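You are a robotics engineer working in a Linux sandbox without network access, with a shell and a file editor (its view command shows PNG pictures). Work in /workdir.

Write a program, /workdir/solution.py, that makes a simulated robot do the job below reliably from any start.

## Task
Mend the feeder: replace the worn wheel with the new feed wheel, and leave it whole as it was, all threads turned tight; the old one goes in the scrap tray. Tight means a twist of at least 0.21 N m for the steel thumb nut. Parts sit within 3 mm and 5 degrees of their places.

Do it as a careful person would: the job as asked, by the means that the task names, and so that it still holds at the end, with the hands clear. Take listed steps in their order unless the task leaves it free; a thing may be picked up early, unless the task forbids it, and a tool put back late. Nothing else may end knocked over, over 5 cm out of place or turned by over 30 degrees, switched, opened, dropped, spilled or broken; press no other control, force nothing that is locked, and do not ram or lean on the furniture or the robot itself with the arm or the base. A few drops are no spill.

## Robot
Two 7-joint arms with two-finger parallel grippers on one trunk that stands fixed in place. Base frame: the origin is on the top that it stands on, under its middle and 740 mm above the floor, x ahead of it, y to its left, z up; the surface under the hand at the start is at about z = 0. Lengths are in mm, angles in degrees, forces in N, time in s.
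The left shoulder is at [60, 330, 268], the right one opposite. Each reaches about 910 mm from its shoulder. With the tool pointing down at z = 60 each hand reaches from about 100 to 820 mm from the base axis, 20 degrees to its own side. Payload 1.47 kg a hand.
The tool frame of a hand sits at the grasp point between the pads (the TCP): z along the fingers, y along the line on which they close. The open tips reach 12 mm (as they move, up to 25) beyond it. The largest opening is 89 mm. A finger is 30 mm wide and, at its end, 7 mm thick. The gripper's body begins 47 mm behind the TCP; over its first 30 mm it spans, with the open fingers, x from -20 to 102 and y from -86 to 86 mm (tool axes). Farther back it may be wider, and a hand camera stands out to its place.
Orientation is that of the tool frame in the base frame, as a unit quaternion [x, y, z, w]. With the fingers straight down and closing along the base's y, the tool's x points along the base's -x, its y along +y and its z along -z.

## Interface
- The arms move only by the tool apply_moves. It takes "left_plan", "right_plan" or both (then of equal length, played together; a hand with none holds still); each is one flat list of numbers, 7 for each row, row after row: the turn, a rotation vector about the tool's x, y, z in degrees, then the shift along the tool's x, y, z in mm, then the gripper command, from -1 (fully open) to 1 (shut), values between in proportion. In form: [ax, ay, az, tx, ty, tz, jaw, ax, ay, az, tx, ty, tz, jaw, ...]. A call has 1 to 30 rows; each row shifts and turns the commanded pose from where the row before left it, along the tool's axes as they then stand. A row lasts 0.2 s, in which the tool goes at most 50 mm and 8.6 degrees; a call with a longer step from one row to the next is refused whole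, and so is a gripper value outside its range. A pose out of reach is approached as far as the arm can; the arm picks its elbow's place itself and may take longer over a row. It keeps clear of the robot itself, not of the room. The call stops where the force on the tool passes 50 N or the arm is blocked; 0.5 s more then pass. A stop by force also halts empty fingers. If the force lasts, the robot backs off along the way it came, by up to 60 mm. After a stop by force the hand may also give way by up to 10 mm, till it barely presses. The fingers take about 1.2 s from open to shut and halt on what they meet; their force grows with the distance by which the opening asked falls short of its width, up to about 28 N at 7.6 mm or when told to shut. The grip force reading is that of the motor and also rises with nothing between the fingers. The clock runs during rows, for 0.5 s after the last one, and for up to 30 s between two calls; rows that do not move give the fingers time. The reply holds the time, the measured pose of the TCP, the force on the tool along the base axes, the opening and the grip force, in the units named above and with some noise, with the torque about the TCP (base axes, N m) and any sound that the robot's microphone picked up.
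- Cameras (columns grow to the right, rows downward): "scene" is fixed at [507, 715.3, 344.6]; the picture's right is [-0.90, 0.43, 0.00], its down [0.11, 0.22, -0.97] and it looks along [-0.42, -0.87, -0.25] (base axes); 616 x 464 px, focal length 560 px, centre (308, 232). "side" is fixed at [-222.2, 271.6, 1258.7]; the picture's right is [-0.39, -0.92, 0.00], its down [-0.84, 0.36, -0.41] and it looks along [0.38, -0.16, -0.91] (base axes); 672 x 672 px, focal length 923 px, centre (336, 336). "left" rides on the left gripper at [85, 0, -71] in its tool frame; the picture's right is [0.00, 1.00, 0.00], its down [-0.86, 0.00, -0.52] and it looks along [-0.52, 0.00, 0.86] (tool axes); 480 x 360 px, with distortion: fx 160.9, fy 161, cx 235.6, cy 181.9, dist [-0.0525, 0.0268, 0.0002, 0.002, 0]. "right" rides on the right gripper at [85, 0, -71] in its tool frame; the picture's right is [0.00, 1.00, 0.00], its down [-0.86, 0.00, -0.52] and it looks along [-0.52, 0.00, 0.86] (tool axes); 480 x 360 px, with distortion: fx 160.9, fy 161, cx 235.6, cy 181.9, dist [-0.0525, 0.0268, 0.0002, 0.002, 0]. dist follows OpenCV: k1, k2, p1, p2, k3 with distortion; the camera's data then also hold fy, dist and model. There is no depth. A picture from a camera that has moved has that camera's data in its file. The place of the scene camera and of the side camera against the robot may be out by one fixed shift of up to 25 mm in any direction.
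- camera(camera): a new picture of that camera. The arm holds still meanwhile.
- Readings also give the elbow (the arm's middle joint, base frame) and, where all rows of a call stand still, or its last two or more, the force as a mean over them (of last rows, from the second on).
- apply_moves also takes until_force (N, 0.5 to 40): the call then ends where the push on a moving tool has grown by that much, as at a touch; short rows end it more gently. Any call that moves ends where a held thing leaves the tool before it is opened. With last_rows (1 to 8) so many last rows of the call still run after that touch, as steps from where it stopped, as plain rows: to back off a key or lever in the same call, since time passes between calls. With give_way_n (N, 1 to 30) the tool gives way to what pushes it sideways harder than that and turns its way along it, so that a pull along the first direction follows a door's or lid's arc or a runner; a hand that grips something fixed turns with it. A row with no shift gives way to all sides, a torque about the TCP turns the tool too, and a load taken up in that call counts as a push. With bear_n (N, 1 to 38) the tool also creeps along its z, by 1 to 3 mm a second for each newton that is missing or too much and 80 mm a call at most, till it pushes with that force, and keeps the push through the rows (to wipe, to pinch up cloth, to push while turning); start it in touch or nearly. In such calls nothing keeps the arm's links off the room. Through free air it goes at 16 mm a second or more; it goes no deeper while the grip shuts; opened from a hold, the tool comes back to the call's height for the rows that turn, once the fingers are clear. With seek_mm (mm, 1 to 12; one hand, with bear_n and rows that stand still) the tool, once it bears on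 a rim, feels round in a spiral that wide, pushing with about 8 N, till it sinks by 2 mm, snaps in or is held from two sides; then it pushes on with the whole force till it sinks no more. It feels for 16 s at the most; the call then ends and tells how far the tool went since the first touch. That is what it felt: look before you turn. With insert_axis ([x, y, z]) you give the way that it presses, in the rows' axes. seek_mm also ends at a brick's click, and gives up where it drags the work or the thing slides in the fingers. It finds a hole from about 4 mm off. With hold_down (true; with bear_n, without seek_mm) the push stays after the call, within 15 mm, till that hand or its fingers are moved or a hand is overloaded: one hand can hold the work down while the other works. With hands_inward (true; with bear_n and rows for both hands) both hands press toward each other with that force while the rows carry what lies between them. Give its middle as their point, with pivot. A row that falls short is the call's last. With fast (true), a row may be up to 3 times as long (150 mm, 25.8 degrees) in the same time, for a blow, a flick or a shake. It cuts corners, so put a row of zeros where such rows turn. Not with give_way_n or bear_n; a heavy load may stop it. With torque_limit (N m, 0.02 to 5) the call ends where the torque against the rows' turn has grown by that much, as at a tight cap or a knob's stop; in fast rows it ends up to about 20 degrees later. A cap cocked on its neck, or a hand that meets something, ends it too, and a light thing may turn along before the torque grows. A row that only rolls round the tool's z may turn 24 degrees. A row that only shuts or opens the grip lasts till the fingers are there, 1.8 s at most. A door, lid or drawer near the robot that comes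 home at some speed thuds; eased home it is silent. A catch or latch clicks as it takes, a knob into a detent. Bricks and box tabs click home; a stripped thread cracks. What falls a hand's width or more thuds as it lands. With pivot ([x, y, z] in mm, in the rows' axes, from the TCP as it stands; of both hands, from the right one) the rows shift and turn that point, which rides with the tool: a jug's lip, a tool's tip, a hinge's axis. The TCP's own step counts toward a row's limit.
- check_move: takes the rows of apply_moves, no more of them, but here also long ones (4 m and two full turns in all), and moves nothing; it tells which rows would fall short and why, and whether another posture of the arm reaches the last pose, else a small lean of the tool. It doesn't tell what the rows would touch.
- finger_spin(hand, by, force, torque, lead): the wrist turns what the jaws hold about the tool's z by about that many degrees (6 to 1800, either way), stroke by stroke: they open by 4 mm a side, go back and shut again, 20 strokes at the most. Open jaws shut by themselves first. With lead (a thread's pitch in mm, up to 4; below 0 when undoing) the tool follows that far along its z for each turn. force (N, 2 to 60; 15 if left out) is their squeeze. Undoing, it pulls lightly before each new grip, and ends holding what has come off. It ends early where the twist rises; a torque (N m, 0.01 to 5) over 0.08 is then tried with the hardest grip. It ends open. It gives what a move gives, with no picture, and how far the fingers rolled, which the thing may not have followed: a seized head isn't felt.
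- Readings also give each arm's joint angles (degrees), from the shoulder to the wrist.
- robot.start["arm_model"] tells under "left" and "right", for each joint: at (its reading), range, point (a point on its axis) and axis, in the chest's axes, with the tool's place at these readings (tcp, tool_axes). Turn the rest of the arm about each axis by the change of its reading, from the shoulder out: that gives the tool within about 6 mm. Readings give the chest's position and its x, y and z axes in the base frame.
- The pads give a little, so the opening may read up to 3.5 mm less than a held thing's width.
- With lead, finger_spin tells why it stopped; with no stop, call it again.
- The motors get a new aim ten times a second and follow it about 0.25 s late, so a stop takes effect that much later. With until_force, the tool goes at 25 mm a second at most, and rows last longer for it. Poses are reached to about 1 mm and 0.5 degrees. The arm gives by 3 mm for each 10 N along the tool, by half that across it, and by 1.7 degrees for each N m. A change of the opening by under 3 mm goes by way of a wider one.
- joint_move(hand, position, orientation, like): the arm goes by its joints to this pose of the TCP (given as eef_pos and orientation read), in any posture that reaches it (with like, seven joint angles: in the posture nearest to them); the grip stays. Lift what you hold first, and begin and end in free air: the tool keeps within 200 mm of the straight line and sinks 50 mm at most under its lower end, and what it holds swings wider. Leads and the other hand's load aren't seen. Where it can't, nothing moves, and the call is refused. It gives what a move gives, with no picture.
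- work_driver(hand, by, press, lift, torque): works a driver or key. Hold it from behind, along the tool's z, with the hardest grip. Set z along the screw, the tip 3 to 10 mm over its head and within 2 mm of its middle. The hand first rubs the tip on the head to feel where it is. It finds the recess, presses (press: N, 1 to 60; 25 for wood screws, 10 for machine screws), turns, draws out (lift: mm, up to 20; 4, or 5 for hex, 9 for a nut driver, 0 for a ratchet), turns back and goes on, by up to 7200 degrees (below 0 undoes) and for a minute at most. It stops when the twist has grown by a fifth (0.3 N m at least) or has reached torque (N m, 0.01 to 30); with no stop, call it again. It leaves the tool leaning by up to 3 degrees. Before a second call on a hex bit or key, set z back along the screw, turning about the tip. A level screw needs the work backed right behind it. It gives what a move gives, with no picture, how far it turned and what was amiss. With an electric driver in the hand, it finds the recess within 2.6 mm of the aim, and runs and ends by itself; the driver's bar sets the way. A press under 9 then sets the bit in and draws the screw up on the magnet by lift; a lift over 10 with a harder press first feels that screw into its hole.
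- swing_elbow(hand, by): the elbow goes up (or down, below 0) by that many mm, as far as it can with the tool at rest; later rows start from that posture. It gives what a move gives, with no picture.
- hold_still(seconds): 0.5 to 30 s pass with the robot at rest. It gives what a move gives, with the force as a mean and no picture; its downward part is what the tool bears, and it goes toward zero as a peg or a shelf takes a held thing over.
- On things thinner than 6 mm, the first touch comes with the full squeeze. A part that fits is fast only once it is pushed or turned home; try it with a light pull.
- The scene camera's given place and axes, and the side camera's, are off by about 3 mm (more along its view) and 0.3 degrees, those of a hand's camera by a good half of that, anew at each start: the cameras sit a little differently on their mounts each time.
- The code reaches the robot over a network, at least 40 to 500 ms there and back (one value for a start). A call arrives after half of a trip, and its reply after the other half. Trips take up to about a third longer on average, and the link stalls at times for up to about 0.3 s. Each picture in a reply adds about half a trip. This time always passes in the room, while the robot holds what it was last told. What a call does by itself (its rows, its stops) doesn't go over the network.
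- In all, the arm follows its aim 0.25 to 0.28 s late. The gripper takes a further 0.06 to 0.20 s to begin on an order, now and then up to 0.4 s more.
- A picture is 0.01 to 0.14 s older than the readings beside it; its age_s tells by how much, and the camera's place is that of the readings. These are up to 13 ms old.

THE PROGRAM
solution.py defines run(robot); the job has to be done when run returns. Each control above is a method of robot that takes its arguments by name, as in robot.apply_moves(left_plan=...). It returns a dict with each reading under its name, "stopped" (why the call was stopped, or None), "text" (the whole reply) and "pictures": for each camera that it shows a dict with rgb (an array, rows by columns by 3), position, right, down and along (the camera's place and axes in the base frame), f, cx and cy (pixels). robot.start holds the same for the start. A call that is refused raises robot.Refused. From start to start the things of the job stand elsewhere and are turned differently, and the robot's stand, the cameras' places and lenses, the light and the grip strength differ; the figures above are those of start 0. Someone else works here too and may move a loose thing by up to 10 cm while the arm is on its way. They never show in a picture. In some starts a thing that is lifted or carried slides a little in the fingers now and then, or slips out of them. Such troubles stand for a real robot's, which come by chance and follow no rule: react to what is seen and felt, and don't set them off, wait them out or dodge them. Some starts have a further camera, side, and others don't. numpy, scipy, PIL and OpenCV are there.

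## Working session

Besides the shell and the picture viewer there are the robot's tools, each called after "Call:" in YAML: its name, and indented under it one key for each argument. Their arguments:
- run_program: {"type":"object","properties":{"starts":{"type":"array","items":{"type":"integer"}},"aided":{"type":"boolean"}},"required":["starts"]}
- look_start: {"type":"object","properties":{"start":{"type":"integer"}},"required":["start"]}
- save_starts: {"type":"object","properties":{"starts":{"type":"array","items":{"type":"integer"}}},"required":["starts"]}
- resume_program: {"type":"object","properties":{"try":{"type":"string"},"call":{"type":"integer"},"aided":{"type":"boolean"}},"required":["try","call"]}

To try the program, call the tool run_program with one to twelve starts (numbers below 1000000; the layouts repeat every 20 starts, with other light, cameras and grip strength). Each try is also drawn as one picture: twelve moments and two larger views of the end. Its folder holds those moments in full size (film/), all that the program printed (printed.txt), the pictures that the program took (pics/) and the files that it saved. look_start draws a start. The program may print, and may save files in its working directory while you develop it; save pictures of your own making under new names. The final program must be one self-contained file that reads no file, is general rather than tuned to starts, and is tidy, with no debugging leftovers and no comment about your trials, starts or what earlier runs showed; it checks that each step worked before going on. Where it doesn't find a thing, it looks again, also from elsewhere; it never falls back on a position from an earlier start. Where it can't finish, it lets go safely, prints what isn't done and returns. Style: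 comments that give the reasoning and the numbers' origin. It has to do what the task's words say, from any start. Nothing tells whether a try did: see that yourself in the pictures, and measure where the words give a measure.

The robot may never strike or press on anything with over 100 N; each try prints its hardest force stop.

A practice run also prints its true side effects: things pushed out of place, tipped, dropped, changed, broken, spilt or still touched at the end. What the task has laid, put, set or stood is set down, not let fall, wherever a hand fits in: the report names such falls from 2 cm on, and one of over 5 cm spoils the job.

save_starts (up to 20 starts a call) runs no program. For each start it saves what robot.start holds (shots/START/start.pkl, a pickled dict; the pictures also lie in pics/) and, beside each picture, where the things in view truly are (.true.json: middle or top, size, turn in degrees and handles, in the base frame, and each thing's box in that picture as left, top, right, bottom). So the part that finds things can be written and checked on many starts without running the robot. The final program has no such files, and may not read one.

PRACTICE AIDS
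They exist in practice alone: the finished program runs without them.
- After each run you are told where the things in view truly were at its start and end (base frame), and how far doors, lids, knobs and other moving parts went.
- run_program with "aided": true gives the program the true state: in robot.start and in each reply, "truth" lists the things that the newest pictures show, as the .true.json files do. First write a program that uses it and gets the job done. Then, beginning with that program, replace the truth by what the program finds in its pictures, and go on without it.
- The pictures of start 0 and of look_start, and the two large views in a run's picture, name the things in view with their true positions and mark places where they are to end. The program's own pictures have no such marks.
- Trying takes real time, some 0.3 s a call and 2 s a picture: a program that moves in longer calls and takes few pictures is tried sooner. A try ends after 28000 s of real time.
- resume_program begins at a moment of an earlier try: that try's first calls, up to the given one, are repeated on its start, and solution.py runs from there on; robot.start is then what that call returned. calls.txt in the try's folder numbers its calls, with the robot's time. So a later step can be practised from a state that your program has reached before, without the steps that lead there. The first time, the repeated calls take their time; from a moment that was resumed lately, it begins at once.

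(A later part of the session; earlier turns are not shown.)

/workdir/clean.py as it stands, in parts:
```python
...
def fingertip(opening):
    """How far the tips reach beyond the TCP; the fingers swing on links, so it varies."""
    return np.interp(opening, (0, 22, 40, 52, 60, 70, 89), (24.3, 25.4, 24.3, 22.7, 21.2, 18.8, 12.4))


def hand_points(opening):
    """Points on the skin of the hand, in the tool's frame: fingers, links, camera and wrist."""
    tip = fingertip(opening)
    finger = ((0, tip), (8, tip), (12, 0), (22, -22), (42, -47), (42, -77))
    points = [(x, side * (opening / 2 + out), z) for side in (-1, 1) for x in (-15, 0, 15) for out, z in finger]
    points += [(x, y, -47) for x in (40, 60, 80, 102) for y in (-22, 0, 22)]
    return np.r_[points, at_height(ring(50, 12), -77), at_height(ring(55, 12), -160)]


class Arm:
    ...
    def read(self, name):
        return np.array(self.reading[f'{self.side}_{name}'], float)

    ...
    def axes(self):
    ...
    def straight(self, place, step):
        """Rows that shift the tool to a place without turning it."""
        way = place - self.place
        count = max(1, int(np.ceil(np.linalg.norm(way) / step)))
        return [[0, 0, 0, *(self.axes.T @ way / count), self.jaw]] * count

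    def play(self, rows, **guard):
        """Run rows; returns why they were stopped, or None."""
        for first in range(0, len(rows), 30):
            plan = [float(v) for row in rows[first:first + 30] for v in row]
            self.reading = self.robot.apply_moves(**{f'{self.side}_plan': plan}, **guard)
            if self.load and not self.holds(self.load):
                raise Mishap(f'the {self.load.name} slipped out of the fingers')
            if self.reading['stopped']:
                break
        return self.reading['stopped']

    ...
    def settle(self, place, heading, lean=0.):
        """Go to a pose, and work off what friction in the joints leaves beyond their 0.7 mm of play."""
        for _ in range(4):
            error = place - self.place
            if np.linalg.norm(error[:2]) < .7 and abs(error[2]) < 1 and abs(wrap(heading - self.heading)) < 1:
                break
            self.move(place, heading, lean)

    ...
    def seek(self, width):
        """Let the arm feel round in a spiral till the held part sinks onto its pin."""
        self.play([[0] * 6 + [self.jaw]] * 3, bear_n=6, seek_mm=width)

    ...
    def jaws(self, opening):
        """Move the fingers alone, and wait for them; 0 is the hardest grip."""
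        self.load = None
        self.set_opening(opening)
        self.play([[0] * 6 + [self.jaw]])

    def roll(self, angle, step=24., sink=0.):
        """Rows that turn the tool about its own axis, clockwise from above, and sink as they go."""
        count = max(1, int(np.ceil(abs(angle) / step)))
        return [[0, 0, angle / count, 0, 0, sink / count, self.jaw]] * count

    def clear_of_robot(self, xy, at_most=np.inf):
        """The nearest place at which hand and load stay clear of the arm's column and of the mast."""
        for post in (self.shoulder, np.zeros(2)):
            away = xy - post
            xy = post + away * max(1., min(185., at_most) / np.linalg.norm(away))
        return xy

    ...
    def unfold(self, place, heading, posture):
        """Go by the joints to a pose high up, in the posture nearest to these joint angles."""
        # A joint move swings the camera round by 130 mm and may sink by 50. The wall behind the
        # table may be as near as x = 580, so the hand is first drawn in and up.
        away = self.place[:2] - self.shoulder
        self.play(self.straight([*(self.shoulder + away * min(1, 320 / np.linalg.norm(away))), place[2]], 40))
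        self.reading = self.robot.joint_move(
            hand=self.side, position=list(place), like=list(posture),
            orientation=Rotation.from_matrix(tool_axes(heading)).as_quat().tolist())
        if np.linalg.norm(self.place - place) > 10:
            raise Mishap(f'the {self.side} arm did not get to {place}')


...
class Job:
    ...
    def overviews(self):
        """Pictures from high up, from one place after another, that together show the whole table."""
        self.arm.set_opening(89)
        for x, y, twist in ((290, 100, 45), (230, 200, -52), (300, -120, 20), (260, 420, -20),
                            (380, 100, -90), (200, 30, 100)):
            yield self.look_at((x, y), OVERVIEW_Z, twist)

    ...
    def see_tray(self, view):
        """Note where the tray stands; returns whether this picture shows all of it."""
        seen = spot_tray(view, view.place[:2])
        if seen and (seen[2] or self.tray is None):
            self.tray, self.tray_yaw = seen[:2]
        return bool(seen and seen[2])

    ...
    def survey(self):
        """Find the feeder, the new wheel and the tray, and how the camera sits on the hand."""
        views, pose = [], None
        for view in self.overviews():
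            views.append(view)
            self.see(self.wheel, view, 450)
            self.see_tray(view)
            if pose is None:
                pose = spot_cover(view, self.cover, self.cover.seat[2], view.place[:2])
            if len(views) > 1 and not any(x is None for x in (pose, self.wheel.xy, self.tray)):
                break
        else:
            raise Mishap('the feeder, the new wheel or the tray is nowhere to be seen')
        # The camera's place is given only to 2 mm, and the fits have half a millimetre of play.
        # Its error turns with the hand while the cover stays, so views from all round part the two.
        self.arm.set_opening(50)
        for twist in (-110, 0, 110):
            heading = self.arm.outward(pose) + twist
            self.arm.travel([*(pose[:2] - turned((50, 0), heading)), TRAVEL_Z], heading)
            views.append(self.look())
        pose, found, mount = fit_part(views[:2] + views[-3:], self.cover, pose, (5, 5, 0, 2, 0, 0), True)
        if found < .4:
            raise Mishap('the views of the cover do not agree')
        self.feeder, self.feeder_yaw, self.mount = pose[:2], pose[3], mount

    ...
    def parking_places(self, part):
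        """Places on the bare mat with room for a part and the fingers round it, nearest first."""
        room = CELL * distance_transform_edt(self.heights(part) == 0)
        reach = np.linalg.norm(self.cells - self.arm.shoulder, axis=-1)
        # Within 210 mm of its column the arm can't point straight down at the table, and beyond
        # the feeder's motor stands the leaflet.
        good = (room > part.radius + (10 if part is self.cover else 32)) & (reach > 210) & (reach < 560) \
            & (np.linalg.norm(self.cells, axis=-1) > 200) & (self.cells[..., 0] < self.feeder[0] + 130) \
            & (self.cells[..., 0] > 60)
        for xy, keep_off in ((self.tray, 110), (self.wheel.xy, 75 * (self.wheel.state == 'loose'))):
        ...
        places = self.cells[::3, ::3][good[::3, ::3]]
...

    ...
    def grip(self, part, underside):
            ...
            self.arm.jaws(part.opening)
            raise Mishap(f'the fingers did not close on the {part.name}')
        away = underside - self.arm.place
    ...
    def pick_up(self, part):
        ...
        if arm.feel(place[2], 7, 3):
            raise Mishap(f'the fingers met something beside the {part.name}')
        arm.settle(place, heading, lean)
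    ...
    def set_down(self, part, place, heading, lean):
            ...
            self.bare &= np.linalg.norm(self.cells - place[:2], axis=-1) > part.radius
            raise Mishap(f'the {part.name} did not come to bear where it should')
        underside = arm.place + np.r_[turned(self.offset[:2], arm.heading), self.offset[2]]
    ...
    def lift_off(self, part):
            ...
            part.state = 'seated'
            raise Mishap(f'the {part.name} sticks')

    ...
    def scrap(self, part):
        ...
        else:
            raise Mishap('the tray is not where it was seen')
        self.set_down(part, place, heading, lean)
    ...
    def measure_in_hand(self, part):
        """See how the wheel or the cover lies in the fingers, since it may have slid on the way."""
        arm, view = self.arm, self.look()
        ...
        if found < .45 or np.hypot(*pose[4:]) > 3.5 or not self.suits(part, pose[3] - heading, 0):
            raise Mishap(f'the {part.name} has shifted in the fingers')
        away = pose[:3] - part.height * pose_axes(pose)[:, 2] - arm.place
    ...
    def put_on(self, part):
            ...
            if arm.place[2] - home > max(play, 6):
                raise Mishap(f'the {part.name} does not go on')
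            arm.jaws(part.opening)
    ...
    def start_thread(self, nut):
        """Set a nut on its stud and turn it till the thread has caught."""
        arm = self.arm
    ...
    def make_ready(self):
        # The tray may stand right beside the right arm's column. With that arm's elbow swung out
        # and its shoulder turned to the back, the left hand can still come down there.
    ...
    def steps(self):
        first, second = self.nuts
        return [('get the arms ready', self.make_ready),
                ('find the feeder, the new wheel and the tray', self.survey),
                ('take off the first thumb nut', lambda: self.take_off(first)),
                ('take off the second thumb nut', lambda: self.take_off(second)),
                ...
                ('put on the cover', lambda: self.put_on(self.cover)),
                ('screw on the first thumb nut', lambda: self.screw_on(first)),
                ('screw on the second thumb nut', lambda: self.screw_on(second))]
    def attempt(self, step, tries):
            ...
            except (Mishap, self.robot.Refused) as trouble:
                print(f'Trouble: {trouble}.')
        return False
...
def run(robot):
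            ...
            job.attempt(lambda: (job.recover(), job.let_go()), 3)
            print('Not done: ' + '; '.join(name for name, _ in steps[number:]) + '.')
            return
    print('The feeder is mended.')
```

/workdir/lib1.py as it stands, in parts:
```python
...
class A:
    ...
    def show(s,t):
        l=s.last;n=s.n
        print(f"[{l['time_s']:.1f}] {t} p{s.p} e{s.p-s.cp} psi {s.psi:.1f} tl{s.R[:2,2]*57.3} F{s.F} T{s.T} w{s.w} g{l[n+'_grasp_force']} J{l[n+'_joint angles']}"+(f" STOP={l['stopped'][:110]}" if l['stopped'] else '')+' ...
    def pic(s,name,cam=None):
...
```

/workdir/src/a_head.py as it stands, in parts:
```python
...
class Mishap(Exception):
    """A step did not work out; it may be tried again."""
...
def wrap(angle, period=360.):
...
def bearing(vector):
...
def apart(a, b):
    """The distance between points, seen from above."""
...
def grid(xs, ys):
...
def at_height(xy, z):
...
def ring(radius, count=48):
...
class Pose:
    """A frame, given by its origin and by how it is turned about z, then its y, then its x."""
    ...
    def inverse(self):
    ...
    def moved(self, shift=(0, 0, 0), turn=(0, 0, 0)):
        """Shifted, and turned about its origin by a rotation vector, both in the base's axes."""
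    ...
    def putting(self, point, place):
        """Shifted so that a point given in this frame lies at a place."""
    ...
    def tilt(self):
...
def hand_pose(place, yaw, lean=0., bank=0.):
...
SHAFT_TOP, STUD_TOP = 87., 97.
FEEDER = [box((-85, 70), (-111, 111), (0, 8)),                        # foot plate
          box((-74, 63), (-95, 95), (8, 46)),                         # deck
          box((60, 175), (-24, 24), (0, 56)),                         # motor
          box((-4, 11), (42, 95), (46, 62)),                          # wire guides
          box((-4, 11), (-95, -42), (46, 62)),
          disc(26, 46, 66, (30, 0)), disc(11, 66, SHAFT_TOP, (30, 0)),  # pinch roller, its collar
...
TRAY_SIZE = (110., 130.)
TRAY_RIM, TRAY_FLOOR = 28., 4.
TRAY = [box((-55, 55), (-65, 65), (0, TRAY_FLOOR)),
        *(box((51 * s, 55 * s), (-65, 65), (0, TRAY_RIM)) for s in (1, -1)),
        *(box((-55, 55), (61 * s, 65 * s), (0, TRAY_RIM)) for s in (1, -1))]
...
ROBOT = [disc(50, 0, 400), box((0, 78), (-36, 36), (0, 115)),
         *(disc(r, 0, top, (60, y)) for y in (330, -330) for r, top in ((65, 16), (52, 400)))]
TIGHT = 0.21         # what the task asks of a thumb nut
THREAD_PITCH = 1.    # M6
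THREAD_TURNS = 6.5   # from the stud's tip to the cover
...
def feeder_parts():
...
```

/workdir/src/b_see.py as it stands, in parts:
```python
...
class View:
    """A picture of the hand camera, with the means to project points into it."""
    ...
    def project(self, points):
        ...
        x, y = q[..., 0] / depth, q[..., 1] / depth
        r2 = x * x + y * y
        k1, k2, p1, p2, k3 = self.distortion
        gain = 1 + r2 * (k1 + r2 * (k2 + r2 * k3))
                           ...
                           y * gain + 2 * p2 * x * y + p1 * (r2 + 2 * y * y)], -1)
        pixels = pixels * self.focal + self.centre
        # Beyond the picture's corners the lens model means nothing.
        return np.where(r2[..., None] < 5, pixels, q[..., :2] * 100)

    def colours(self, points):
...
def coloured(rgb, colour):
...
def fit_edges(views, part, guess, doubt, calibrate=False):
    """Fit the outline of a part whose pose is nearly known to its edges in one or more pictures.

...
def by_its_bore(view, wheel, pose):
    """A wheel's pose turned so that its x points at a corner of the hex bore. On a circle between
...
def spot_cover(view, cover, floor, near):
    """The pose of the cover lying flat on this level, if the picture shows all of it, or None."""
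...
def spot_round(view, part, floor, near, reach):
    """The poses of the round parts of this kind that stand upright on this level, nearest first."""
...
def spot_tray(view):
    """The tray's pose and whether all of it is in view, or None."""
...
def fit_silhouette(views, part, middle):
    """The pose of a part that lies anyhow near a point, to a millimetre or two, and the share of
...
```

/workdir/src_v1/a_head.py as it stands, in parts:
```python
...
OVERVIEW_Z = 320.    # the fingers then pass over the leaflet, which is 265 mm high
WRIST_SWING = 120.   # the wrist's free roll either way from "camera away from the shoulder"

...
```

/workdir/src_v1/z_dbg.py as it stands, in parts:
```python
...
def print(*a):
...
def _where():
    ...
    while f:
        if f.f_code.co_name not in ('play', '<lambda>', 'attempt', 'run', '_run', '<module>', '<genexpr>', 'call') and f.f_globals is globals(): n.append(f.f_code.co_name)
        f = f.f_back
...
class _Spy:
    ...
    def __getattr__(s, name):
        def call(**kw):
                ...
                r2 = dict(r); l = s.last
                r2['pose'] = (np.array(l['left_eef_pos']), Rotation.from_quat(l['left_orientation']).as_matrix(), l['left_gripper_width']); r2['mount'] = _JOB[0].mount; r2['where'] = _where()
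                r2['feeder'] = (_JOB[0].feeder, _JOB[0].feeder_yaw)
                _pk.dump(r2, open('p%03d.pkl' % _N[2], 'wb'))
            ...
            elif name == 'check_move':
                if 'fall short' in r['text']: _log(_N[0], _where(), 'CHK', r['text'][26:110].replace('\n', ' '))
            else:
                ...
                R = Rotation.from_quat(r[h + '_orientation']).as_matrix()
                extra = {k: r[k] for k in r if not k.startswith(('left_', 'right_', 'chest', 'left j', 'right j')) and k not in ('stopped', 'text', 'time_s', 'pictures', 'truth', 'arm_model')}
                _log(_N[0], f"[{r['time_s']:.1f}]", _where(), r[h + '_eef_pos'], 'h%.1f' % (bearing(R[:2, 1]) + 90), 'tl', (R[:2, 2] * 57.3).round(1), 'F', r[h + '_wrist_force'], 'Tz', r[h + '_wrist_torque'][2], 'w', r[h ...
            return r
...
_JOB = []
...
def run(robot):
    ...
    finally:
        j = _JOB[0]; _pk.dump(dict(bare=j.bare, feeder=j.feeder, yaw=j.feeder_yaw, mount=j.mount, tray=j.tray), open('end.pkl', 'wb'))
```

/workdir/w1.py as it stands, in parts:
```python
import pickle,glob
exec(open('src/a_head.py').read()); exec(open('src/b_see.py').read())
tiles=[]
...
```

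```bash
cd /workdir; python3 - <<'E'
s=open('src/b_see.py').read()
s=s.replace("""        r2 = x * x + y * y
        k1""","""        r2 = np.minimum(x * x + y * y, 4)   # beyond the picture's corners the lens model means nothing
        k1""")
s=s.replace("""        pixels = pixels * self.focal + self.centre
        # Beyond the picture's corners the lens model means nothing.
        return np.where(r2[..., None] < 5, pixels, q[..., :2] * 100)
""","""        return pixels * self.focal + self.centre
""")
s=s.replace("""        r2 = np.minimum(x * x + y * y, 4)   # beyond the picture's corners the lens model means nothing
""","""        # Beyond the picture's corners the lens model means nothing, so points there are only kept out.
        x, y = np.array([x, y]) * np.minimum(1, 2 / (np.hypot(x, y) + 1e-9))
        r2 = x * x + y * y
""") if 0 else s
open('src/b_see.py','w').write(s)
E
cat > src/c_arm.py <<'E'
# ---------------------------------------------------------------------------------------- moving

TRAVEL_Z = 170.      # a carried part then passes over the cover's handle by 25 mm
OVERVIEW_Z = 320.    # the fingers then pass over the leaflet, which is 265 mm high
WRIST_SWING = 120.   # the wrist's free roll either way from "camera away from the shoulder"
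LEANS = (-30., 58.)  # beyond these the camera or the wrist comes too near the table
FINGER_GAP = 3.5     # between the fingertips and what the gripped part stands on


def fingertip(opening):
    """How far the tips reach beyond the TCP; the fingers swing on links, so it varies."""
    return np.interp(opening, (0, 22, 40, 52, 60, 70, 89), (24.3, 25.4, 24.3, 22.7, 21.2, 18.8, 12.4))


def hand_points(opening):
    """Points on the skin of the hand, in the tool's frame: fingers, links, camera and wrist."""
    tip = fingertip(opening)
    corners = np.array([(0, tip), (8, tip), (12, 0), (22, -22), (42, -47), (42, -77)])
    finger = np.vstack([np.linspace(a, b, 6, endpoint=False) for a, b in zip(corners, corners[1:])])
    points = [(x, side * (opening / 2 + out), z) for side in (-1, 1) for x in range(-15, 16, 5) for out, z in finger]
    body = at_height(grid(np.arange(-20, 103, 6.1), np.arange(-24, 25, 6)), -44).reshape(-1, 3)
    return np.vstack([points, body, *(at_height(ring(r, 72), z) for r, z in ((50, -77), (55, -160), (130, -246)))])


def over(hand, z):
    """The pose at height z on the hand's way down to a pose, or up from it. The way is upright,
    except that fingers which point back toward the arm's column come in along themselves."""
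    way = hand.axes[:, 2] if hand.lean < -5 else np.array([0, 0, 1])
    return hand.moved(way * (z - hand.z) / way[2])


class Arm:
    def __init__(self, robot, side):
        self.robot, self.side = robot, side
        self.shoulder = np.array([60., 330. if side == 'left' else -330.])
        self.reading = robot.start
        self.jaw = -1.
        self.load_width = None   # while something is being carried

    def read(self, name):
        return np.array(self.reading[f'{self.side}_{name}'], float)

    @property
    def pose(self):
        return Pose(self.read('eef_pos'), axes=Rotation.from_quat(self.read('orientation')).as_matrix())

    @property
    def width(self):
        return self.read('gripper_width')

    def outward(self, place):
        """The yaw at which the wrist is in the middle of its range."""
        return bearing(place[:2] - self.shoulder)

    def twist(self, hand):
        return wrap(hand.yaw - self.outward(hand.place))

    def row(self, start, end):
        step = start.inverse() @ end
        return [*Rotation.from_matrix(step.axes).as_rotvec(degrees=True), *step.place, self.jaw]

    def rows(self, goal, via, step, turn=8.):
        """Rows from the measured pose by way of some places to a pose. The wrist's twist changes
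        evenly on the way, so it never passes the end of its range."""
        start = self.pose
        chain = np.vstack([start.place, *via, goal.place])
        run = np.r_[0, np.cumsum(np.linalg.norm(np.diff(chain, axis=0), axis=1) + 1e-6)]
        attitudes = [(self.twist(hand), hand.lean, bearing(-hand.axes[2, :0:-1])) for hand in (start, goal)]
        count = max(1, int(np.ceil(run[-1] / step)))
        while True:
            places = np.c_[tuple(np.interp(np.linspace(0, run[-1], count + 1), run, axis) for axis in chain.T)]
            poses = [hand_pose(place, self.outward(place) + twist, lean, bank)
                     for place, (twist, lean, bank) in zip(places, np.linspace(*attitudes, count + 1))]
            rows = [self.row(a, b) for a, b in zip(poses, poses[1:])]
            if np.linalg.norm(np.array(rows)[:, :3], axis=1).max() <= turn:
                return rows
            count += 1

    def straight(self, place, step):
        """Rows that shift the tool to a place without turning it."""
        way = self.pose.inverse()(place)
        count = max(1, int(np.ceil(np.linalg.norm(way) / step)))
        return [[0, 0, 0, *(way / count), self.jaw]] * count

    def roll(self, angle, step=24., sink=0.):
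        """Rows that turn the tool about its own axis, clockwise from above, and sink as they go."""
        count = max(1, int(np.ceil(abs(angle) / step)))
        return [[0, 0, angle / count, 0, 0, sink / count, self.jaw]] * count

    def plan(self, rows):
        return {f'{self.side}_plan': [float(v) for row in rows for v in row]}

    def play(self, rows, **guard):
        """Run rows; returns why they were stopped, or None."""
        for first in range(0, len(rows), 30):
            self.reading = self.robot.apply_moves(**self.plan(rows[first:first + 30]), **guard)
            stopped = self.reading['stopped']
            # The width of a nut varies by 2 mm as the pads settle between its knurls.
            if self.load_width and (self.width < self.load_width - 4 or 'left the tool' in str(stopped)):
                raise Mishap('the part slipped in the fingers')
            if stopped:
                break
        return stopped

    def check_arrival(self, place, stopped=None):
        # A move that falls short is not reported as stopped, so the place is checked too.
        if stopped or np.linalg.norm(self.pose.place - place) > 10:
            raise Mishap(f'the {self.side} arm did not get to {np.round(place)}: {stopped or "it fell short"}')

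    def move(self, goal, via=()):
        """Go through free air."""
        self.check_arrival(goal.place, self.play(self.rows(goal, via, 25. if self.load_width else 40.)))

    def settle(self, goal):
        """Go to a pose, and work off what friction in the joints leaves beyond their 0.7 mm of play."""
        for _ in range(4):
            now = self.pose
            if apart(goal.place, now.place) < .7 and abs(goal.z - now.z) < 1 and abs(wrap(goal.yaw - now.yaw)) < 1:
                break
            self.move(goal)

    def feel(self, z, force, step=2.):
        """Go up or down to z, or till the hand meets something; returns whether it did.

        The arm stops a quarter second late, which at 10 mm/s adds some 8 N. Friction in the joints
        may feel like a touch, so a touch counts only when a second try gets no farther.
        """
        for _ in range(8):
            before, goal = self.pose.z, over(self.pose, z).place
            if not self.play(self.straight(goal, step), until_force=force):
                self.check_arrival(goal)
                return False
            if abs(self.pose.z - before) < 1.:
                break
            step = min(step, 1.) if abs(self.pose.z - z) < 25 else step
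        return True

    def seek(self, width):
        """Let the arm feel round in a spiral till the held part sinks onto its pin."""
        self.play([[0] * 6 + [self.jaw]] * 3, bear_n=6, seek_mm=width)

    def set_opening(self, opening):
        """The fingers go to this opening during the next move."""
        self.jaw = 1 - 2 * opening / 89

    def jaws(self, opening):
        """Move the fingers alone, and wait for them; 0 is the hardest grip."""
        self.load_width = None
        self.set_opening(opening)
        self.play([[0] * 6 + [self.jaw]])

    def clear_of_robot(self, xy):
        """The nearest place at which hand and load stay clear of the arm's column and of the mast."""
        for post in (self.shoulder, np.zeros(2)):
            xy = post + (xy[:2] - post) * max(1., 185 / apart(xy, post))
        return xy

    def route(self, goal):
        """The places by which the hand goes up, and across at the height of a pose or above."""
        start = self.pose
        line = np.linspace(start.place[:2], goal.place[:2], 9)
        detour = map(self.clear_of_robot, line[1:-1]) if apart(line[0], line[-1]) > 90 else ()
        return at_height([line[0], *detour, line[-1]], max(TRAVEL_Z, start.z, goal.z))

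    def rise(self):
        if self.pose.z < TRAVEL_Z - 5:
            self.move(over(self.pose, TRAVEL_Z))

    def travel(self, goal):
        """Go to a pose at the travelling height or above, and turn the hand on the way across."""
        self.rise()
        route = self.route(goal)
        self.move(goal.putting((0, 0, 0), route[-1]), route)
        if route[-1, 2] > goal.z + 5:
            self.move(goal)

    def reaches(self, goal):
        """Whether the arm can travel to over a pose and come down to it."""
        above = over(goal, TRAVEL_Z)
        rows = self.rows(above, self.route(above), 60., 20.) + [self.row(above, goal)]
        return len(rows) <= 30 and 'fall short' not in self.robot.check_move(**self.plan(rows))['text']

    def unfold(self, goal, posture):
        """Go by the joints to a pose high up, in the posture nearest to these joint angles."""
        # A joint move swings the camera round by 130 mm and may sink by 50. The wall behind the
        # table may be as near as x = 580, so the hand first goes up and is drawn in.
        away = self.pose.place[:2] - self.shoulder
        for xy in self.pose.place[:2], self.shoulder + away * np.clip(np.hypot(*away), 230, 320) / np.hypot(*away):
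            self.play(self.straight([*xy, max(goal.z, self.pose.z)], 40))
        self.reading = self.robot.joint_move(hand=self.side, position=goal.place.tolist(), like=list(posture),
                                             orientation=Rotation.from_matrix(goal.axes).as_quat().tolist())
        self.check_arrival(goal.place)


# ------------------------------------------------------------------------------------- the table

class Table:
    """A map of where the mat has been seen, from which follows how high things stand."""
    CELL, CORNER = 2.5, np.array([-250., -550.])

    def __init__(self):
        self.cells = self.CORNER + self.CELL * grid(np.arange(380), np.arange(530))
        self.bare = np.zeros(self.cells.shape[:2], bool)

    def index(self, points):
        cell = np.round((points[..., :2] - self.CORNER) / self.CELL).astype(int)
        return tuple(np.moveaxis(np.clip(cell, 0, np.array(self.bare.shape) - 1), -1, 0))

    def note(self, view):
        sharp = apart(self.cells, view.place) < 2 * view.place[2]
        self.bare |= sharp & coloured(view.colours(at_height(self.cells, 0)), 'mat')

    def swollen(self, heights, margin):
        size = 2 * round(margin / self.CELL) + 1
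        return cv2.dilate(heights, cv2.getStructuringElement(cv2.MORPH_ELLIPSE, (size, size)))

    def known(self, pieces):
        """The height of the highest of some pieces in each cell."""
        heights = np.zeros(self.bare.shape, np.float32)
        for piece in sorted(pieces, key=lambda points: points[:, 2].max()):
            hull = cv2.convexHull(np.stack(self.index(piece)[::-1], -1).astype(np.int32))
            cv2.fillConvexPoly(heights, hull, float(piece[:, 2].max()))
        return heights

    def unknown(self, pieces):
        """Where neither the mat nor one of the pieces was seen stands something else, such as the
        leaflet. It is taken to rise twice as steeply as that does, which is 1.4 mm for each mm."""
        explained = self.bare | (self.swollen(self.known(pieces), 12) > 0)
        return np.float32(np.clip(3 * (self.CELL * distance_transform_edt(~explained) - 3), 0, 300))


E
cat > src/d_job.py <<'E'
# --------------------------------------------------------------------------------------- the job

def upright_lean(part, hold):
    """The lean of the hand at which a part held like this stands most nearly upright."""
    axis = hold.axes[:, 2]
    middle = np.mean(LEANS)
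    # The collar and the wheels are the same either way up.
    period = 360 if part.is_nut or part.is_cover else 180
    return np.clip(middle + wrap(np.degrees(np.arctan2(axis[0], -axis[2])) - middle, period), *LEANS)


def off_upright(part, pose):
    return pose.tilt if part.is_nut or part.is_cover else min(pose.tilt, 180 - pose.tilt)


def setting_down(part, hold, place, yaw):
    """The hand's pose when the held part, or else a fingertip, has come down on a place."""
    hand = hand_pose((0, 0, 0), yaw, upright_lean(part, hold))
    tips = hand([(x, 0, fingertip(part.width)) for x in (-15, 15)])
    lowest = min(part.lowest(hand @ hold), tips[:, 2].min() - 2)
    return hand.moved(place - at_height(hand(hold(part.middle)), lowest))


def grip_on(part, pose, yaw, lean=0., gap=FINGER_GAP):
    """The hand's pose with a part between its pads and the fingertips a gap above what it is on.
    For the cover, the hand's attitude is given in the cover's frame and the pads take the handle."""
    contact, floor = (part.solid[1].mean(0), part.top) if part.is_cover else (pose(part.middle), part.lowest(pose))
    # When the hand leans, a corner of the 30 mm wide pads is their lowest point. The contact comes
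    # as near to the pads' middle line as it can while 4 mm from their end, or equally far from both.
    rise, sin, cos = contact[2] - floor - gap, max(abs(np.sin(np.radians(lean))), 1e-3), np.cos(np.radians(lean))
    across = min(15, max((rise - 4 * cos) / sin, rise / (sin + cos)))
    on_pad = (np.sign(lean) * (across - 15), 0, fingertip(part.width) - (rise - across * sin) / cos)
    hand = hand_pose(contact, yaw, lean).putting(on_pad, contact)
    return pose @ hand if part.is_cover else hand


def fits_feeder(part, hold):
    """Whether a part that is held like this can go on the feeder. Round the shaft the fingers have
    room only along the wire, so the hex has to lie square in the hand."""
    pose = hand_pose((0, 0, 0), -90 * part.is_cover) @ hold
    return off_upright(part, pose) < 3.5 and abs(wrap(pose.yaw, part.period)) < 7


class Job:
    def __init__(self, robot):
        self.robot = robot
        self.arm = Arm(robot, 'left')
        self.table = Table()
        self.mount = np.zeros(6)
        self.feeder = self.tray = None
        self.parts = feeder_parts()
        *self.nuts, self.cover, self.collar, self.worn, self.wheel = self.parts

    def seat(self, part):
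        return self.feeder @ Pose(part.seat)

    def pieces(self, but=None):
        """All that is known to stand on the table, perhaps leaving out one part."""
        solids = [(self.feeder, FEEDER), (self.tray, TRAY)]
        solids += [(p.pose, p.solid) for p in self.parts if p is not but and p.state in ('mounted', 'loose', 'astray')]
        return ROBOT + [pose(piece) for pose, solid in solids for piece in solid]

    # ---- looking

    def look(self):
        view = View(self.robot.camera(camera='left')['pictures']['left'], self.mount)
        self.table.note(view)
        return view

    def look_from(self, xy, z, twist):
        xy = self.arm.clear_of_robot(np.asarray(xy, float))
        self.arm.travel(hand_pose([*xy, z], self.arm.outward(xy) + twist))
        return self.look()

    def overviews(self):
        """Pictures from high up, from one place after another, that together show the whole table."""
        for x, y, twist in ((290, 100, 45), (230, 200, -52), (300, -120, 20), (260, 420, -20),
                            (380, 100, -90), (200, 30, 100)):
            yield self.look_from((x, y), OVERVIEW_Z, twist)

    def see(self, part, view, reach):
        """Note where a part stands on the mat, if this picture shows it within reach of where it was."""
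        near = view.place if part.pose is None else part.pose.place
        if part.is_cover:
            pose = spot_cover(view, part, 0, near)
        else:
            # The two nuts look alike, so one that stands where the other was left is the other.
            twins = [p.pose.place for p in self.nuts if p is not part and part.is_nut and p.state == 'loose']
            pose = next((pose for pose in spot_round(view, part, 0, near, reach)
                         if all(apart(pose.place, twin) > 10 for twin in twins)), None)
        if pose is not None:
            yaw = 0 if part.pose is None else part.pose.yaw
            part.state, part.pose = 'loose', Pose(pose.place, yaw + wrap(pose.yaw - yaw, part.period))
        return pose is not None

    def see_tray(self, view):
        """Note where the tray stands; returns whether this picture shows all of it."""
        pose, whole = spot_tray(view) or (None, False)
        if whole or self.tray is None:
            self.tray = pose
        return whole

    def find_tray(self):
        if not any(self.see_tray(self.look_from(self.tray.place, OVERVIEW_Z, twist)) for twist in (60, -60)) \
                and not any(map(self.see_tray, self.overviews())):
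            raise Mishap('the scrap tray is nowhere to be seen')

    def survey(self):
        """Find the feeder, the new wheel and the tray, and how the camera sits on the hand."""
        views, pose = [], None
        self.arm.set_opening(89)
        for view in self.overviews():
            views.append(view)
            self.see(self.wheel, view, 450)
            self.see_tray(view)
            pose = pose or spot_cover(view, self.cover, self.cover.seat[2], view.place)
            if len(views) > 1 and pose and self.wheel.pose and self.tray:
                break
        else:
            raise Mishap('the feeder, the new wheel or the tray is nowhere to be seen')
        # The camera's place is given only to 2 mm, and the fits have half a millimetre of play.
        # Its error turns with the hand while the cover stays, so views from all round part the two.
        self.arm.set_opening(50)
        for twist in (-110, 0, 110):
            hand = hand_pose((0, 0, 0), self.arm.outward(pose.place) + twist)
            self.arm.travel(hand.putting((50, 0, 0), at_height(pose.place, TRAVEL_Z)))
            views.append(self.look())
        pose, found, mount = fit_edges(views[:2] + views[-3:], self.cover, pose, (5, 5, 0, 0, 0, 2), True)
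        if found < .4:
            raise Mishap('the views of the cover do not agree')
        self.feeder, self.mount = Pose(at_height(pose.place, 0), pose.yaw), mount
        for part in self.parts:
            if part.state == 'mounted':
                part.pose = self.seat(part)

    def likeliest_place(self, part, views, ruled_out):
        """Where the pictures agree best on a patch of a part's colour and size. It has to rest on
        the mat or on something known, which leaves out the leaflet's drawings."""
        table, pieces = self.table, self.pieces()
        cells, heights = table.cells[::2, ::2], table.known(pieces)
        low, high = -table.swollen(-heights, part.radius)[::2, ::2], table.swollen(heights, part.radius)[::2, ::2]
        allowed = (table.unknown(pieces)[::2, ::2] < 25) & (low < 120)
        for place in ruled_out:
            allowed &= apart(cells, place) > min(part.radius + 4, 40)
        inner, outer = (2 * round(k * part.radius / table.CELL / 4) + 1 for k in (1.2, 3))
        best = -np.inf, None
        for z in range(8, 130, 10):
            colours = [view.colours(at_height(cells, z)) for view in views]
            masks = [np.float32(coloured(rgb, part.colour)) for rgb in colours]
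            votes = sum(cv2.blur(mask, (inner, inner)) - cv2.blur(mask, (outer, outer)) for mask in masks)
            score = votes / np.maximum(sum(rgb.any(-1) for rgb in colours), 2)
            score[~allowed | (z < low) | (z > high + part.radius + 10)] = 0
            if score.max() > best[0]:
                best = score.max(), at_height(cells.reshape(-1, 2)[score.argmax()], z)
        return best[1]

    def locate(self, part):
        """Look for a part that may have fallen anywhere and in any attitude, from three sides."""
        def without_fingers(view):
            view.rgb[195:] = 0   # wide open, they stay below this row; they are as black as a nut
            return view

        # The pinch roller's collar is like the other, and so is one nut.
        ruled_out = [self.feeder((30, 0, 0))] * (part is self.collar)
        ruled_out += [nut.pose.place for nut in self.nuts if part.is_nut and nut is not part]
        self.arm.set_opening(89)
        place, overviews = part.pose.place, []
        for _ in range(7):
            z = TRAVEL_Z + 70 * part.is_cover
            near, views = place, [without_fingers(self.look_from(place, z, twist)) for twist in (-100, 0, 100)]
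            place = self.likeliest_place(part, views, ruled_out)
            pose, found = fit_silhouette(views, part, place)
            print('LOCATE', part.name, place, pose(part.middle), round(pose.tilt), round(bearing(pose.axes[:, 2])), round(found, 2))
            if found > .6 and apart(place, near) < 100:
                return self.take_stock(part, pose, views)
            if apart(place, near) < 100:
                ruled_out.append(place)
                overviews = overviews or [without_fingers(view) for view in self.overviews()]
                place = self.likeliest_place(part, overviews, ruled_out)
        raise Mishap(f'the {part.name} is nowhere to be seen')

    def take_stock(self, part, pose, views):
        """Tell from a part's pose what state it is in."""
        middle, seat = pose(part.middle), self.seat(part)
        part.state, part.pose = 'astray', pose
        if min(pose.tilt, 180 - pose.tilt) > (6 if part.is_cover else 12 if part.is_wheel else 22):
            return
        part.pose = Pose((0, 0, 0), pose.yaw).putting(part.middle, middle)
        floor = self.table.known(self.pieces(part))[self.table.index(middle)]
        if apart(middle, seat.place) < 4 and (not part.is_cover or abs(wrap(pose.yaw - seat.yaw, 180)) < 4):
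            part.state, part.pose = 'mounted', seat.moved((0, 0, max(0, part.pose.z - seat.z)))
            # Too many turns only bring on the pull that tells when the nut is off.
            part.turns = min((part.pose.z - seat.z) / THREAD_PITCH + 1.5, THREAD_TURNS)
        elif part.is_nut and middle[2] - floor < 8:
            # A nut looks the same upside down, but its head's middle is then 5 mm high, not 11.
            part.pose = Pose((0, 0, 0), roll=180).putting(part.middle, at_height(middle, floor + 5))
        elif abs(part.pose.z - floor) < 4:
            part.pose = Pose(at_height(middle, floor), pose.yaw)
            if floor == 0:
                any(self.see(part, view, 60) for view in views)

    # ---- finding room for the hand

    def choose(self, options, part):
        """Of some poses of the hand, each with a cost, the best that has room and that the arm reaches."""
        table, hand, ranked = self.table, hand_points(part.opening), []
        heights = np.maximum(table.known(self.pieces(part)), table.unknown(self.pieces()))
        margins = {2.5: 5, 5: 3, 12: 1.5, 22: 0}   # each with what it costs to have no more
        maps = [table.swollen(heights, margin) for margin in margins]
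        for cost, pose in options:
            twist = abs(self.arm.twist(pose))
            points = np.vstack([over(pose, pose.z + up)(hand) for up in ((0, 20, 50) if pose.lean < -5 else (0,))])
            cells = table.index(points)
            prices = [price for top, price in zip(maps, margins.values()) if np.all(points[:, 2] > top[cells] + 1)]
            if prices and twist < WRIST_SWING + 10:
                ranked.append((cost + twist / 60 + min(prices), pose))
        for _, pose in sorted(ranked, key=lambda option: option[0])[:100]:
            if self.arm.reaches(pose):
                return pose
        raise Mishap(f'the hand has no way to get there for the {part.name}')

    def grips(self, part):
        """The ways to take hold of a part, with a cost for each that leaves more to do."""
        loose = part.state == 'loose'
        if part.is_cover:
            yaws = -90, 90
        else:
            # The pads meet a tilted part squarely only when they close at right angles to its tilt.
            yaws = np.arange(0, 360, 15) + (part.pose.yaw if loose else bearing(part.pose.axes[:, 2]))
        # Close by the arm's column a part can be reached only with the hand leaning.
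        leans = (0, -15, -30, 30) if loose else (0, -15, -30, 15, 30, 45, LEANS[1])
        for yaw, lean, gap in product(yaws, leans, (FINGER_GAP,) if loose else (2.5, 6, 9)):
            hand = grip_on(part, part.pose, yaw, lean, gap)
            hold = hand.inverse() @ part.pose
            after = setting_down(part, hold, np.zeros(3), 0) @ hold
            if loose:
                yield abs(lean) / 5 + 8 * (not fits_feeder(part, hold)), hand
            elif gap < part.pose(part.middle)[2] - part.lowest(part.pose) or part.is_cover:
                askance = 20 * abs(hold.axes[1, 2])
                yield abs(lean) / 30 + gap / 3 + askance + off_upright(part, after) / 6 + part.lowest(after) / 4, hand

    def parking_places(self, part):
        """Places on the bare mat with room for a part and the fingers round it, nearest first."""
        table, cells, pieces = self.table, self.table.cells, self.pieces()
        room = table.CELL * distance_transform_edt((table.known(pieces) == 0) & (table.unknown(pieces) < 5))
        reach = apart(cells, self.arm.shoulder)
        # Within 210 mm of its column the arm can't point straight down at the table, and beyond
        # the feeder's motor stands the leaflet.
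        good = (room > part.radius + (10 if part.is_cover else 32)) & (reach > 210) & (reach < 560) \
            & (apart(cells, (0, 0)) > 200) & (cells[..., 0] > 60) & (cells[..., 0] < self.feeder.place[0] + 130)
        # The hand has yet to get at the tray and at the new wheel.
        good &= apart(cells, self.tray.place) > 110 + part.radius
        if self.wheel.state == 'loose':
            good &= apart(cells, self.wheel.pose.place) > 75 + part.radius
        places = at_height(cells[::6, ::6][good[::6, ::6]], 0)
        return places[np.argsort(apart(places, self.feeder.place))][:30]

    # ---- picking up and setting down

    def reach_round(self, part, grip):
        """From above, bring the open fingers down round a part."""
        clear = over(grip, grip.z + part.pose(part.points)[:, 2].max() - part.lowest(part.pose) + 5)
        self.arm.settle(clear)
        if self.arm.feel(grip.z, 7, 3):
            part.state = 'lost'
            raise Mishap(f'the fingers met something beside the {part.name}')
        self.arm.settle(grip)

    def squarely_held(self, part):
        # The pads give by up to 3.5 mm, and they sink between a nut's knurls.
        return -4.5 < self.arm.width - part.width < 3

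    def close_on(self, part):
        """Shut the fingers on a part, and note how it lies in them."""
        arm = self.arm
        arm.jaws(0)
        if not (arm.width > 8 if part.state == 'astray' else self.squarely_held(part)):
            part.state = 'lost'
            raise Mishap(f'the fingers did not close on the {part.name}')
        part.hold = arm.pose.inverse() @ part.pose
        # Along the line on which they close, the fingers draw what they grip to their middle.
        part.hold.place[1] -= part.hold(part.solid[-1].mean(0))[1]

    def carry(self, part):
        part.state = 'askew' if part.state == 'astray' else 'held'
        self.arm.load_width = self.arm.width

    def take(self, part, grip, free_z):
        """Grip a part, and lift it gently till its lowest point is at a height where it is free."""
        arm = self.arm
        self.reach_round(part, grip)
        self.close_on(part)
        self.carry(part)
        if arm.feel(grip.z + max(free_z - part.lowest(part.pose), 12), 12, 4):
            arm.feel(grip.z, 4)
            arm.jaws(part.opening)
            part.state = 'lost'
            raise Mishap(f'the {part.name} sticks')

    def pick_up(self, part):
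        """Take a part that stands on the mat. Someone may move it, so it is looked at twice on the
        way; if it is not where it was, the hand stays empty and the part's state tells what next."""
        arm, planned = self.arm, part.pose
        grip = self.choose(self.grips(part), part)
        arm.set_opening(part.opening)
        for go, z in (arm.travel, TRAVEL_Z), (arm.move, grip.z + 50):
            go(over(grip, z))
            if not self.see(part, self.look(), 160):
                part.state = 'lost'
                self.locate(part)
                if part.state == 'loose' and apart(part.pose.place, planned.place) < 5:
                    part.state = 'astray'   # it can't be made out from its grip, so it is taken unseen
                return
            if apart(part.pose.place, planned.place) > 9 or abs(wrap(part.pose.yaw - planned.yaw)) > 6:
                return
        self.take(part, part.pose @ planned.inverse() @ grip, 0)

    def rescue(self, part):
        """Take a part that has gone astray, and lift it over all that it may lie on or against."""
        grip = self.choose(self.grips(part), part)
        self.arm.set_opening(part.opening)
        self.arm.travel(over(grip, TRAVEL_Z))
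        self.take(part, grip, 120)

    def set_down(self, part, goal):
        """From above, lower the held part till it bears, and let go."""
        arm = self.arm
        # Something may have been put there meanwhile, so the last 32 mm, more than the tray's
        # height, are felt for.
        arm.move(over(goal, goal.z + 32))
        if not arm.feel(goal.z - 12, 3.5, 2.5) or arm.pose.z > goal.z + 10:
            self.table.bare &= apart(self.table.cells, goal(part.hold.place)) > part.radius
            raise Mishap(f'the {part.name} did not come to bear where it should')
        part.pose = arm.pose @ part.hold
        arm.jaws(part.opening)
        part.state = 'loose' if part.state == 'held' else 'lost'
        arm.rise()

    def park(self, part):
        """Set the held part down on a free piece of the mat, as upright as the hand can lean it."""
        options = []
        for (rank, place), twist in product(enumerate(self.parking_places(part)), range(-90, 91, 45)):
            hand = setting_down(part, part.hold, place, self.arm.outward(place) + twist)
            # The cover goes on only when held one way round, so the wrist has to allow that grip.
            next_twist = wrap((hand @ part.hold).yaw - 90 - self.arm.outward(place))
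            options.append((rank / 6 + 10 * (part.is_cover and abs(next_twist) > 100), hand))
        goal = self.choose(options, part)
        self.arm.travel(over(goal, TRAVEL_Z))
        self.set_down(part, goal)
        if part.state == 'loose' and not self.see(part, self.look(), 60):
            part.state = 'lost'

    def bring(self, part, wanted):
        """Take a part from state to state till it is as wanted."""
        next_step = {'mounted': self.unscrew if part.is_nut else self.lift_off, 'loose': self.pick_up,
                     'astray': self.rescue, 'held': self.park, 'askew': self.park, 'lost': self.locate}
        for _ in range(20):
            if wanted():
                return
            next_step[part.state](part)
        raise Mishap(f'the {part.name} cannot be got to lie as it has to')

    # ---- taking the feeder apart

    def working_grip(self, part, pose):
        """The grip on the feeder: across the cover's handle, or along the wire at the shaft."""
        yaws = (-90,) if part.is_cover else (self.feeder.yaw, self.feeder.yaw + 180)
        return min((grip_on(part, pose, yaw) for yaw in yaws), key=lambda hand: abs(self.arm.twist(hand)))

    def lift_off(self, part):
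        grip = self.working_grip(part, part.pose)
        self.arm.set_opening(part.opening)
        self.arm.travel(over(grip, TRAVEL_Z))
        self.take(part, grip, STUD_TOP + 3)

    def grip_nut(self, nut, twist):
        """Take a new grip on a nut on its stud, with the wrist at this twist."""
        arm = self.arm
        grip = grip_on(nut, nut.pose, arm.outward(nut.pose.place) + twist)
        if np.linalg.norm(arm.pose.place - grip.place) < 8:
            arm.jaws(nut.width + 8)
            arm.play(arm.roll(arm.twist(arm.pose) - twist))
            arm.settle(grip)
        else:
            arm.set_opening(nut.opening)
            arm.travel(over(grip, TRAVEL_Z))
            self.reach_round(nut, grip)
        self.close_on(nut)

    def count_turns(self, nut, turns):
        nut.turns = np.clip(turns, 0, THREAD_TURNS + .5)
        nut.pose = self.seat(nut).moved((0, 0, THREAD_PITCH * nut.turns))

    def stroke(self, nut, direction):
        """Turn a nut by one swing of the wrist, down for direction 1 and up for -1. The fingers
        stay shut. Returns whether it went stiff."""
        arm, swing = self.arm, 2 * WRIST_SWING * direction
        self.grip_nut(nut, swing / 2)
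        # A free nut takes next to no twist, and the reading's noise is 0.03 N m.
        stiff = arm.play(arm.roll(swing, sink=THREAD_PITCH * swing / 360), torque_limit=.15)
        self.count_turns(nut, nut.turns + (arm.twist(arm.pose) - swing / 2) / 360)
        return bool(stiff)

    def unscrew(self, nut):
        arm = self.arm
        for _ in range(24):
            if self.stroke(nut, -1):
                # The pads slide over its knurls till they meet one squarely, which breaks it loose.
                arm.play(arm.roll(arm.twist(arm.pose) - WRIST_SWING, 12))
            # Near the thread's end a light pull after each stroke tells when it is off.
            if nut.turns > THREAD_TURNS - 1.6 and not arm.feel(arm.pose.z + 6, 3.5, 1) and self.squarely_held(nut):
                return self.carry(nut)
        raise Mishap(f'the {nut.name} does not come off')

    def take_off(self, part):
        self.bring(part, lambda: part.state == 'loose')

    def in_tray(self, pose):
        return np.all(np.abs(self.tray.inverse()(pose.place)) < (*np.array(TRAY_SIZE) / 2 - 10, TRAY_RIM + 10))

    def scrap(self, part):
        arm = self.arm
        try:
            self.bring(part, lambda: part.state == 'held')
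        except Mishap:
            # Having fallen into a corner of the tray, it leaves no room for the fingers and may stay.
            if part.state == 'astray' and self.in_tray(part.pose):
                return
            raise
        for _ in range(5):
            planned = self.tray
            shifts, yaws = ((0, 0), (0, 20), (0, -20), (12, 0), (-12, 0)), planned.yaw + np.arange(0, 360, 30)
            goal = self.choose([(np.hypot(*shift) / 12, setting_down(part, part.hold, planned((*shift, TRAY_FLOOR)), yaw))
                                for shift, yaw in product(shifts, yaws)], part)
            arm.travel(over(goal, TRAVEL_Z))
            if not self.see_tray(self.look()):
                self.find_tray()
            if apart(self.tray.place, planned.place) < 8 and abs(wrap(self.tray.yaw - planned.yaw, 180)) < 8:
                break
        else:
            raise Mishap('the tray is not where it was seen')
        arm.travel(over(goal, TRAVEL_Z))
        self.set_down(part, goal)
        if not any(map(self.in_tray, spot_round(self.look(), part, TRAY_FLOOR, part.pose.place, 60))):
            part.state = 'lost'
            self.locate(part)
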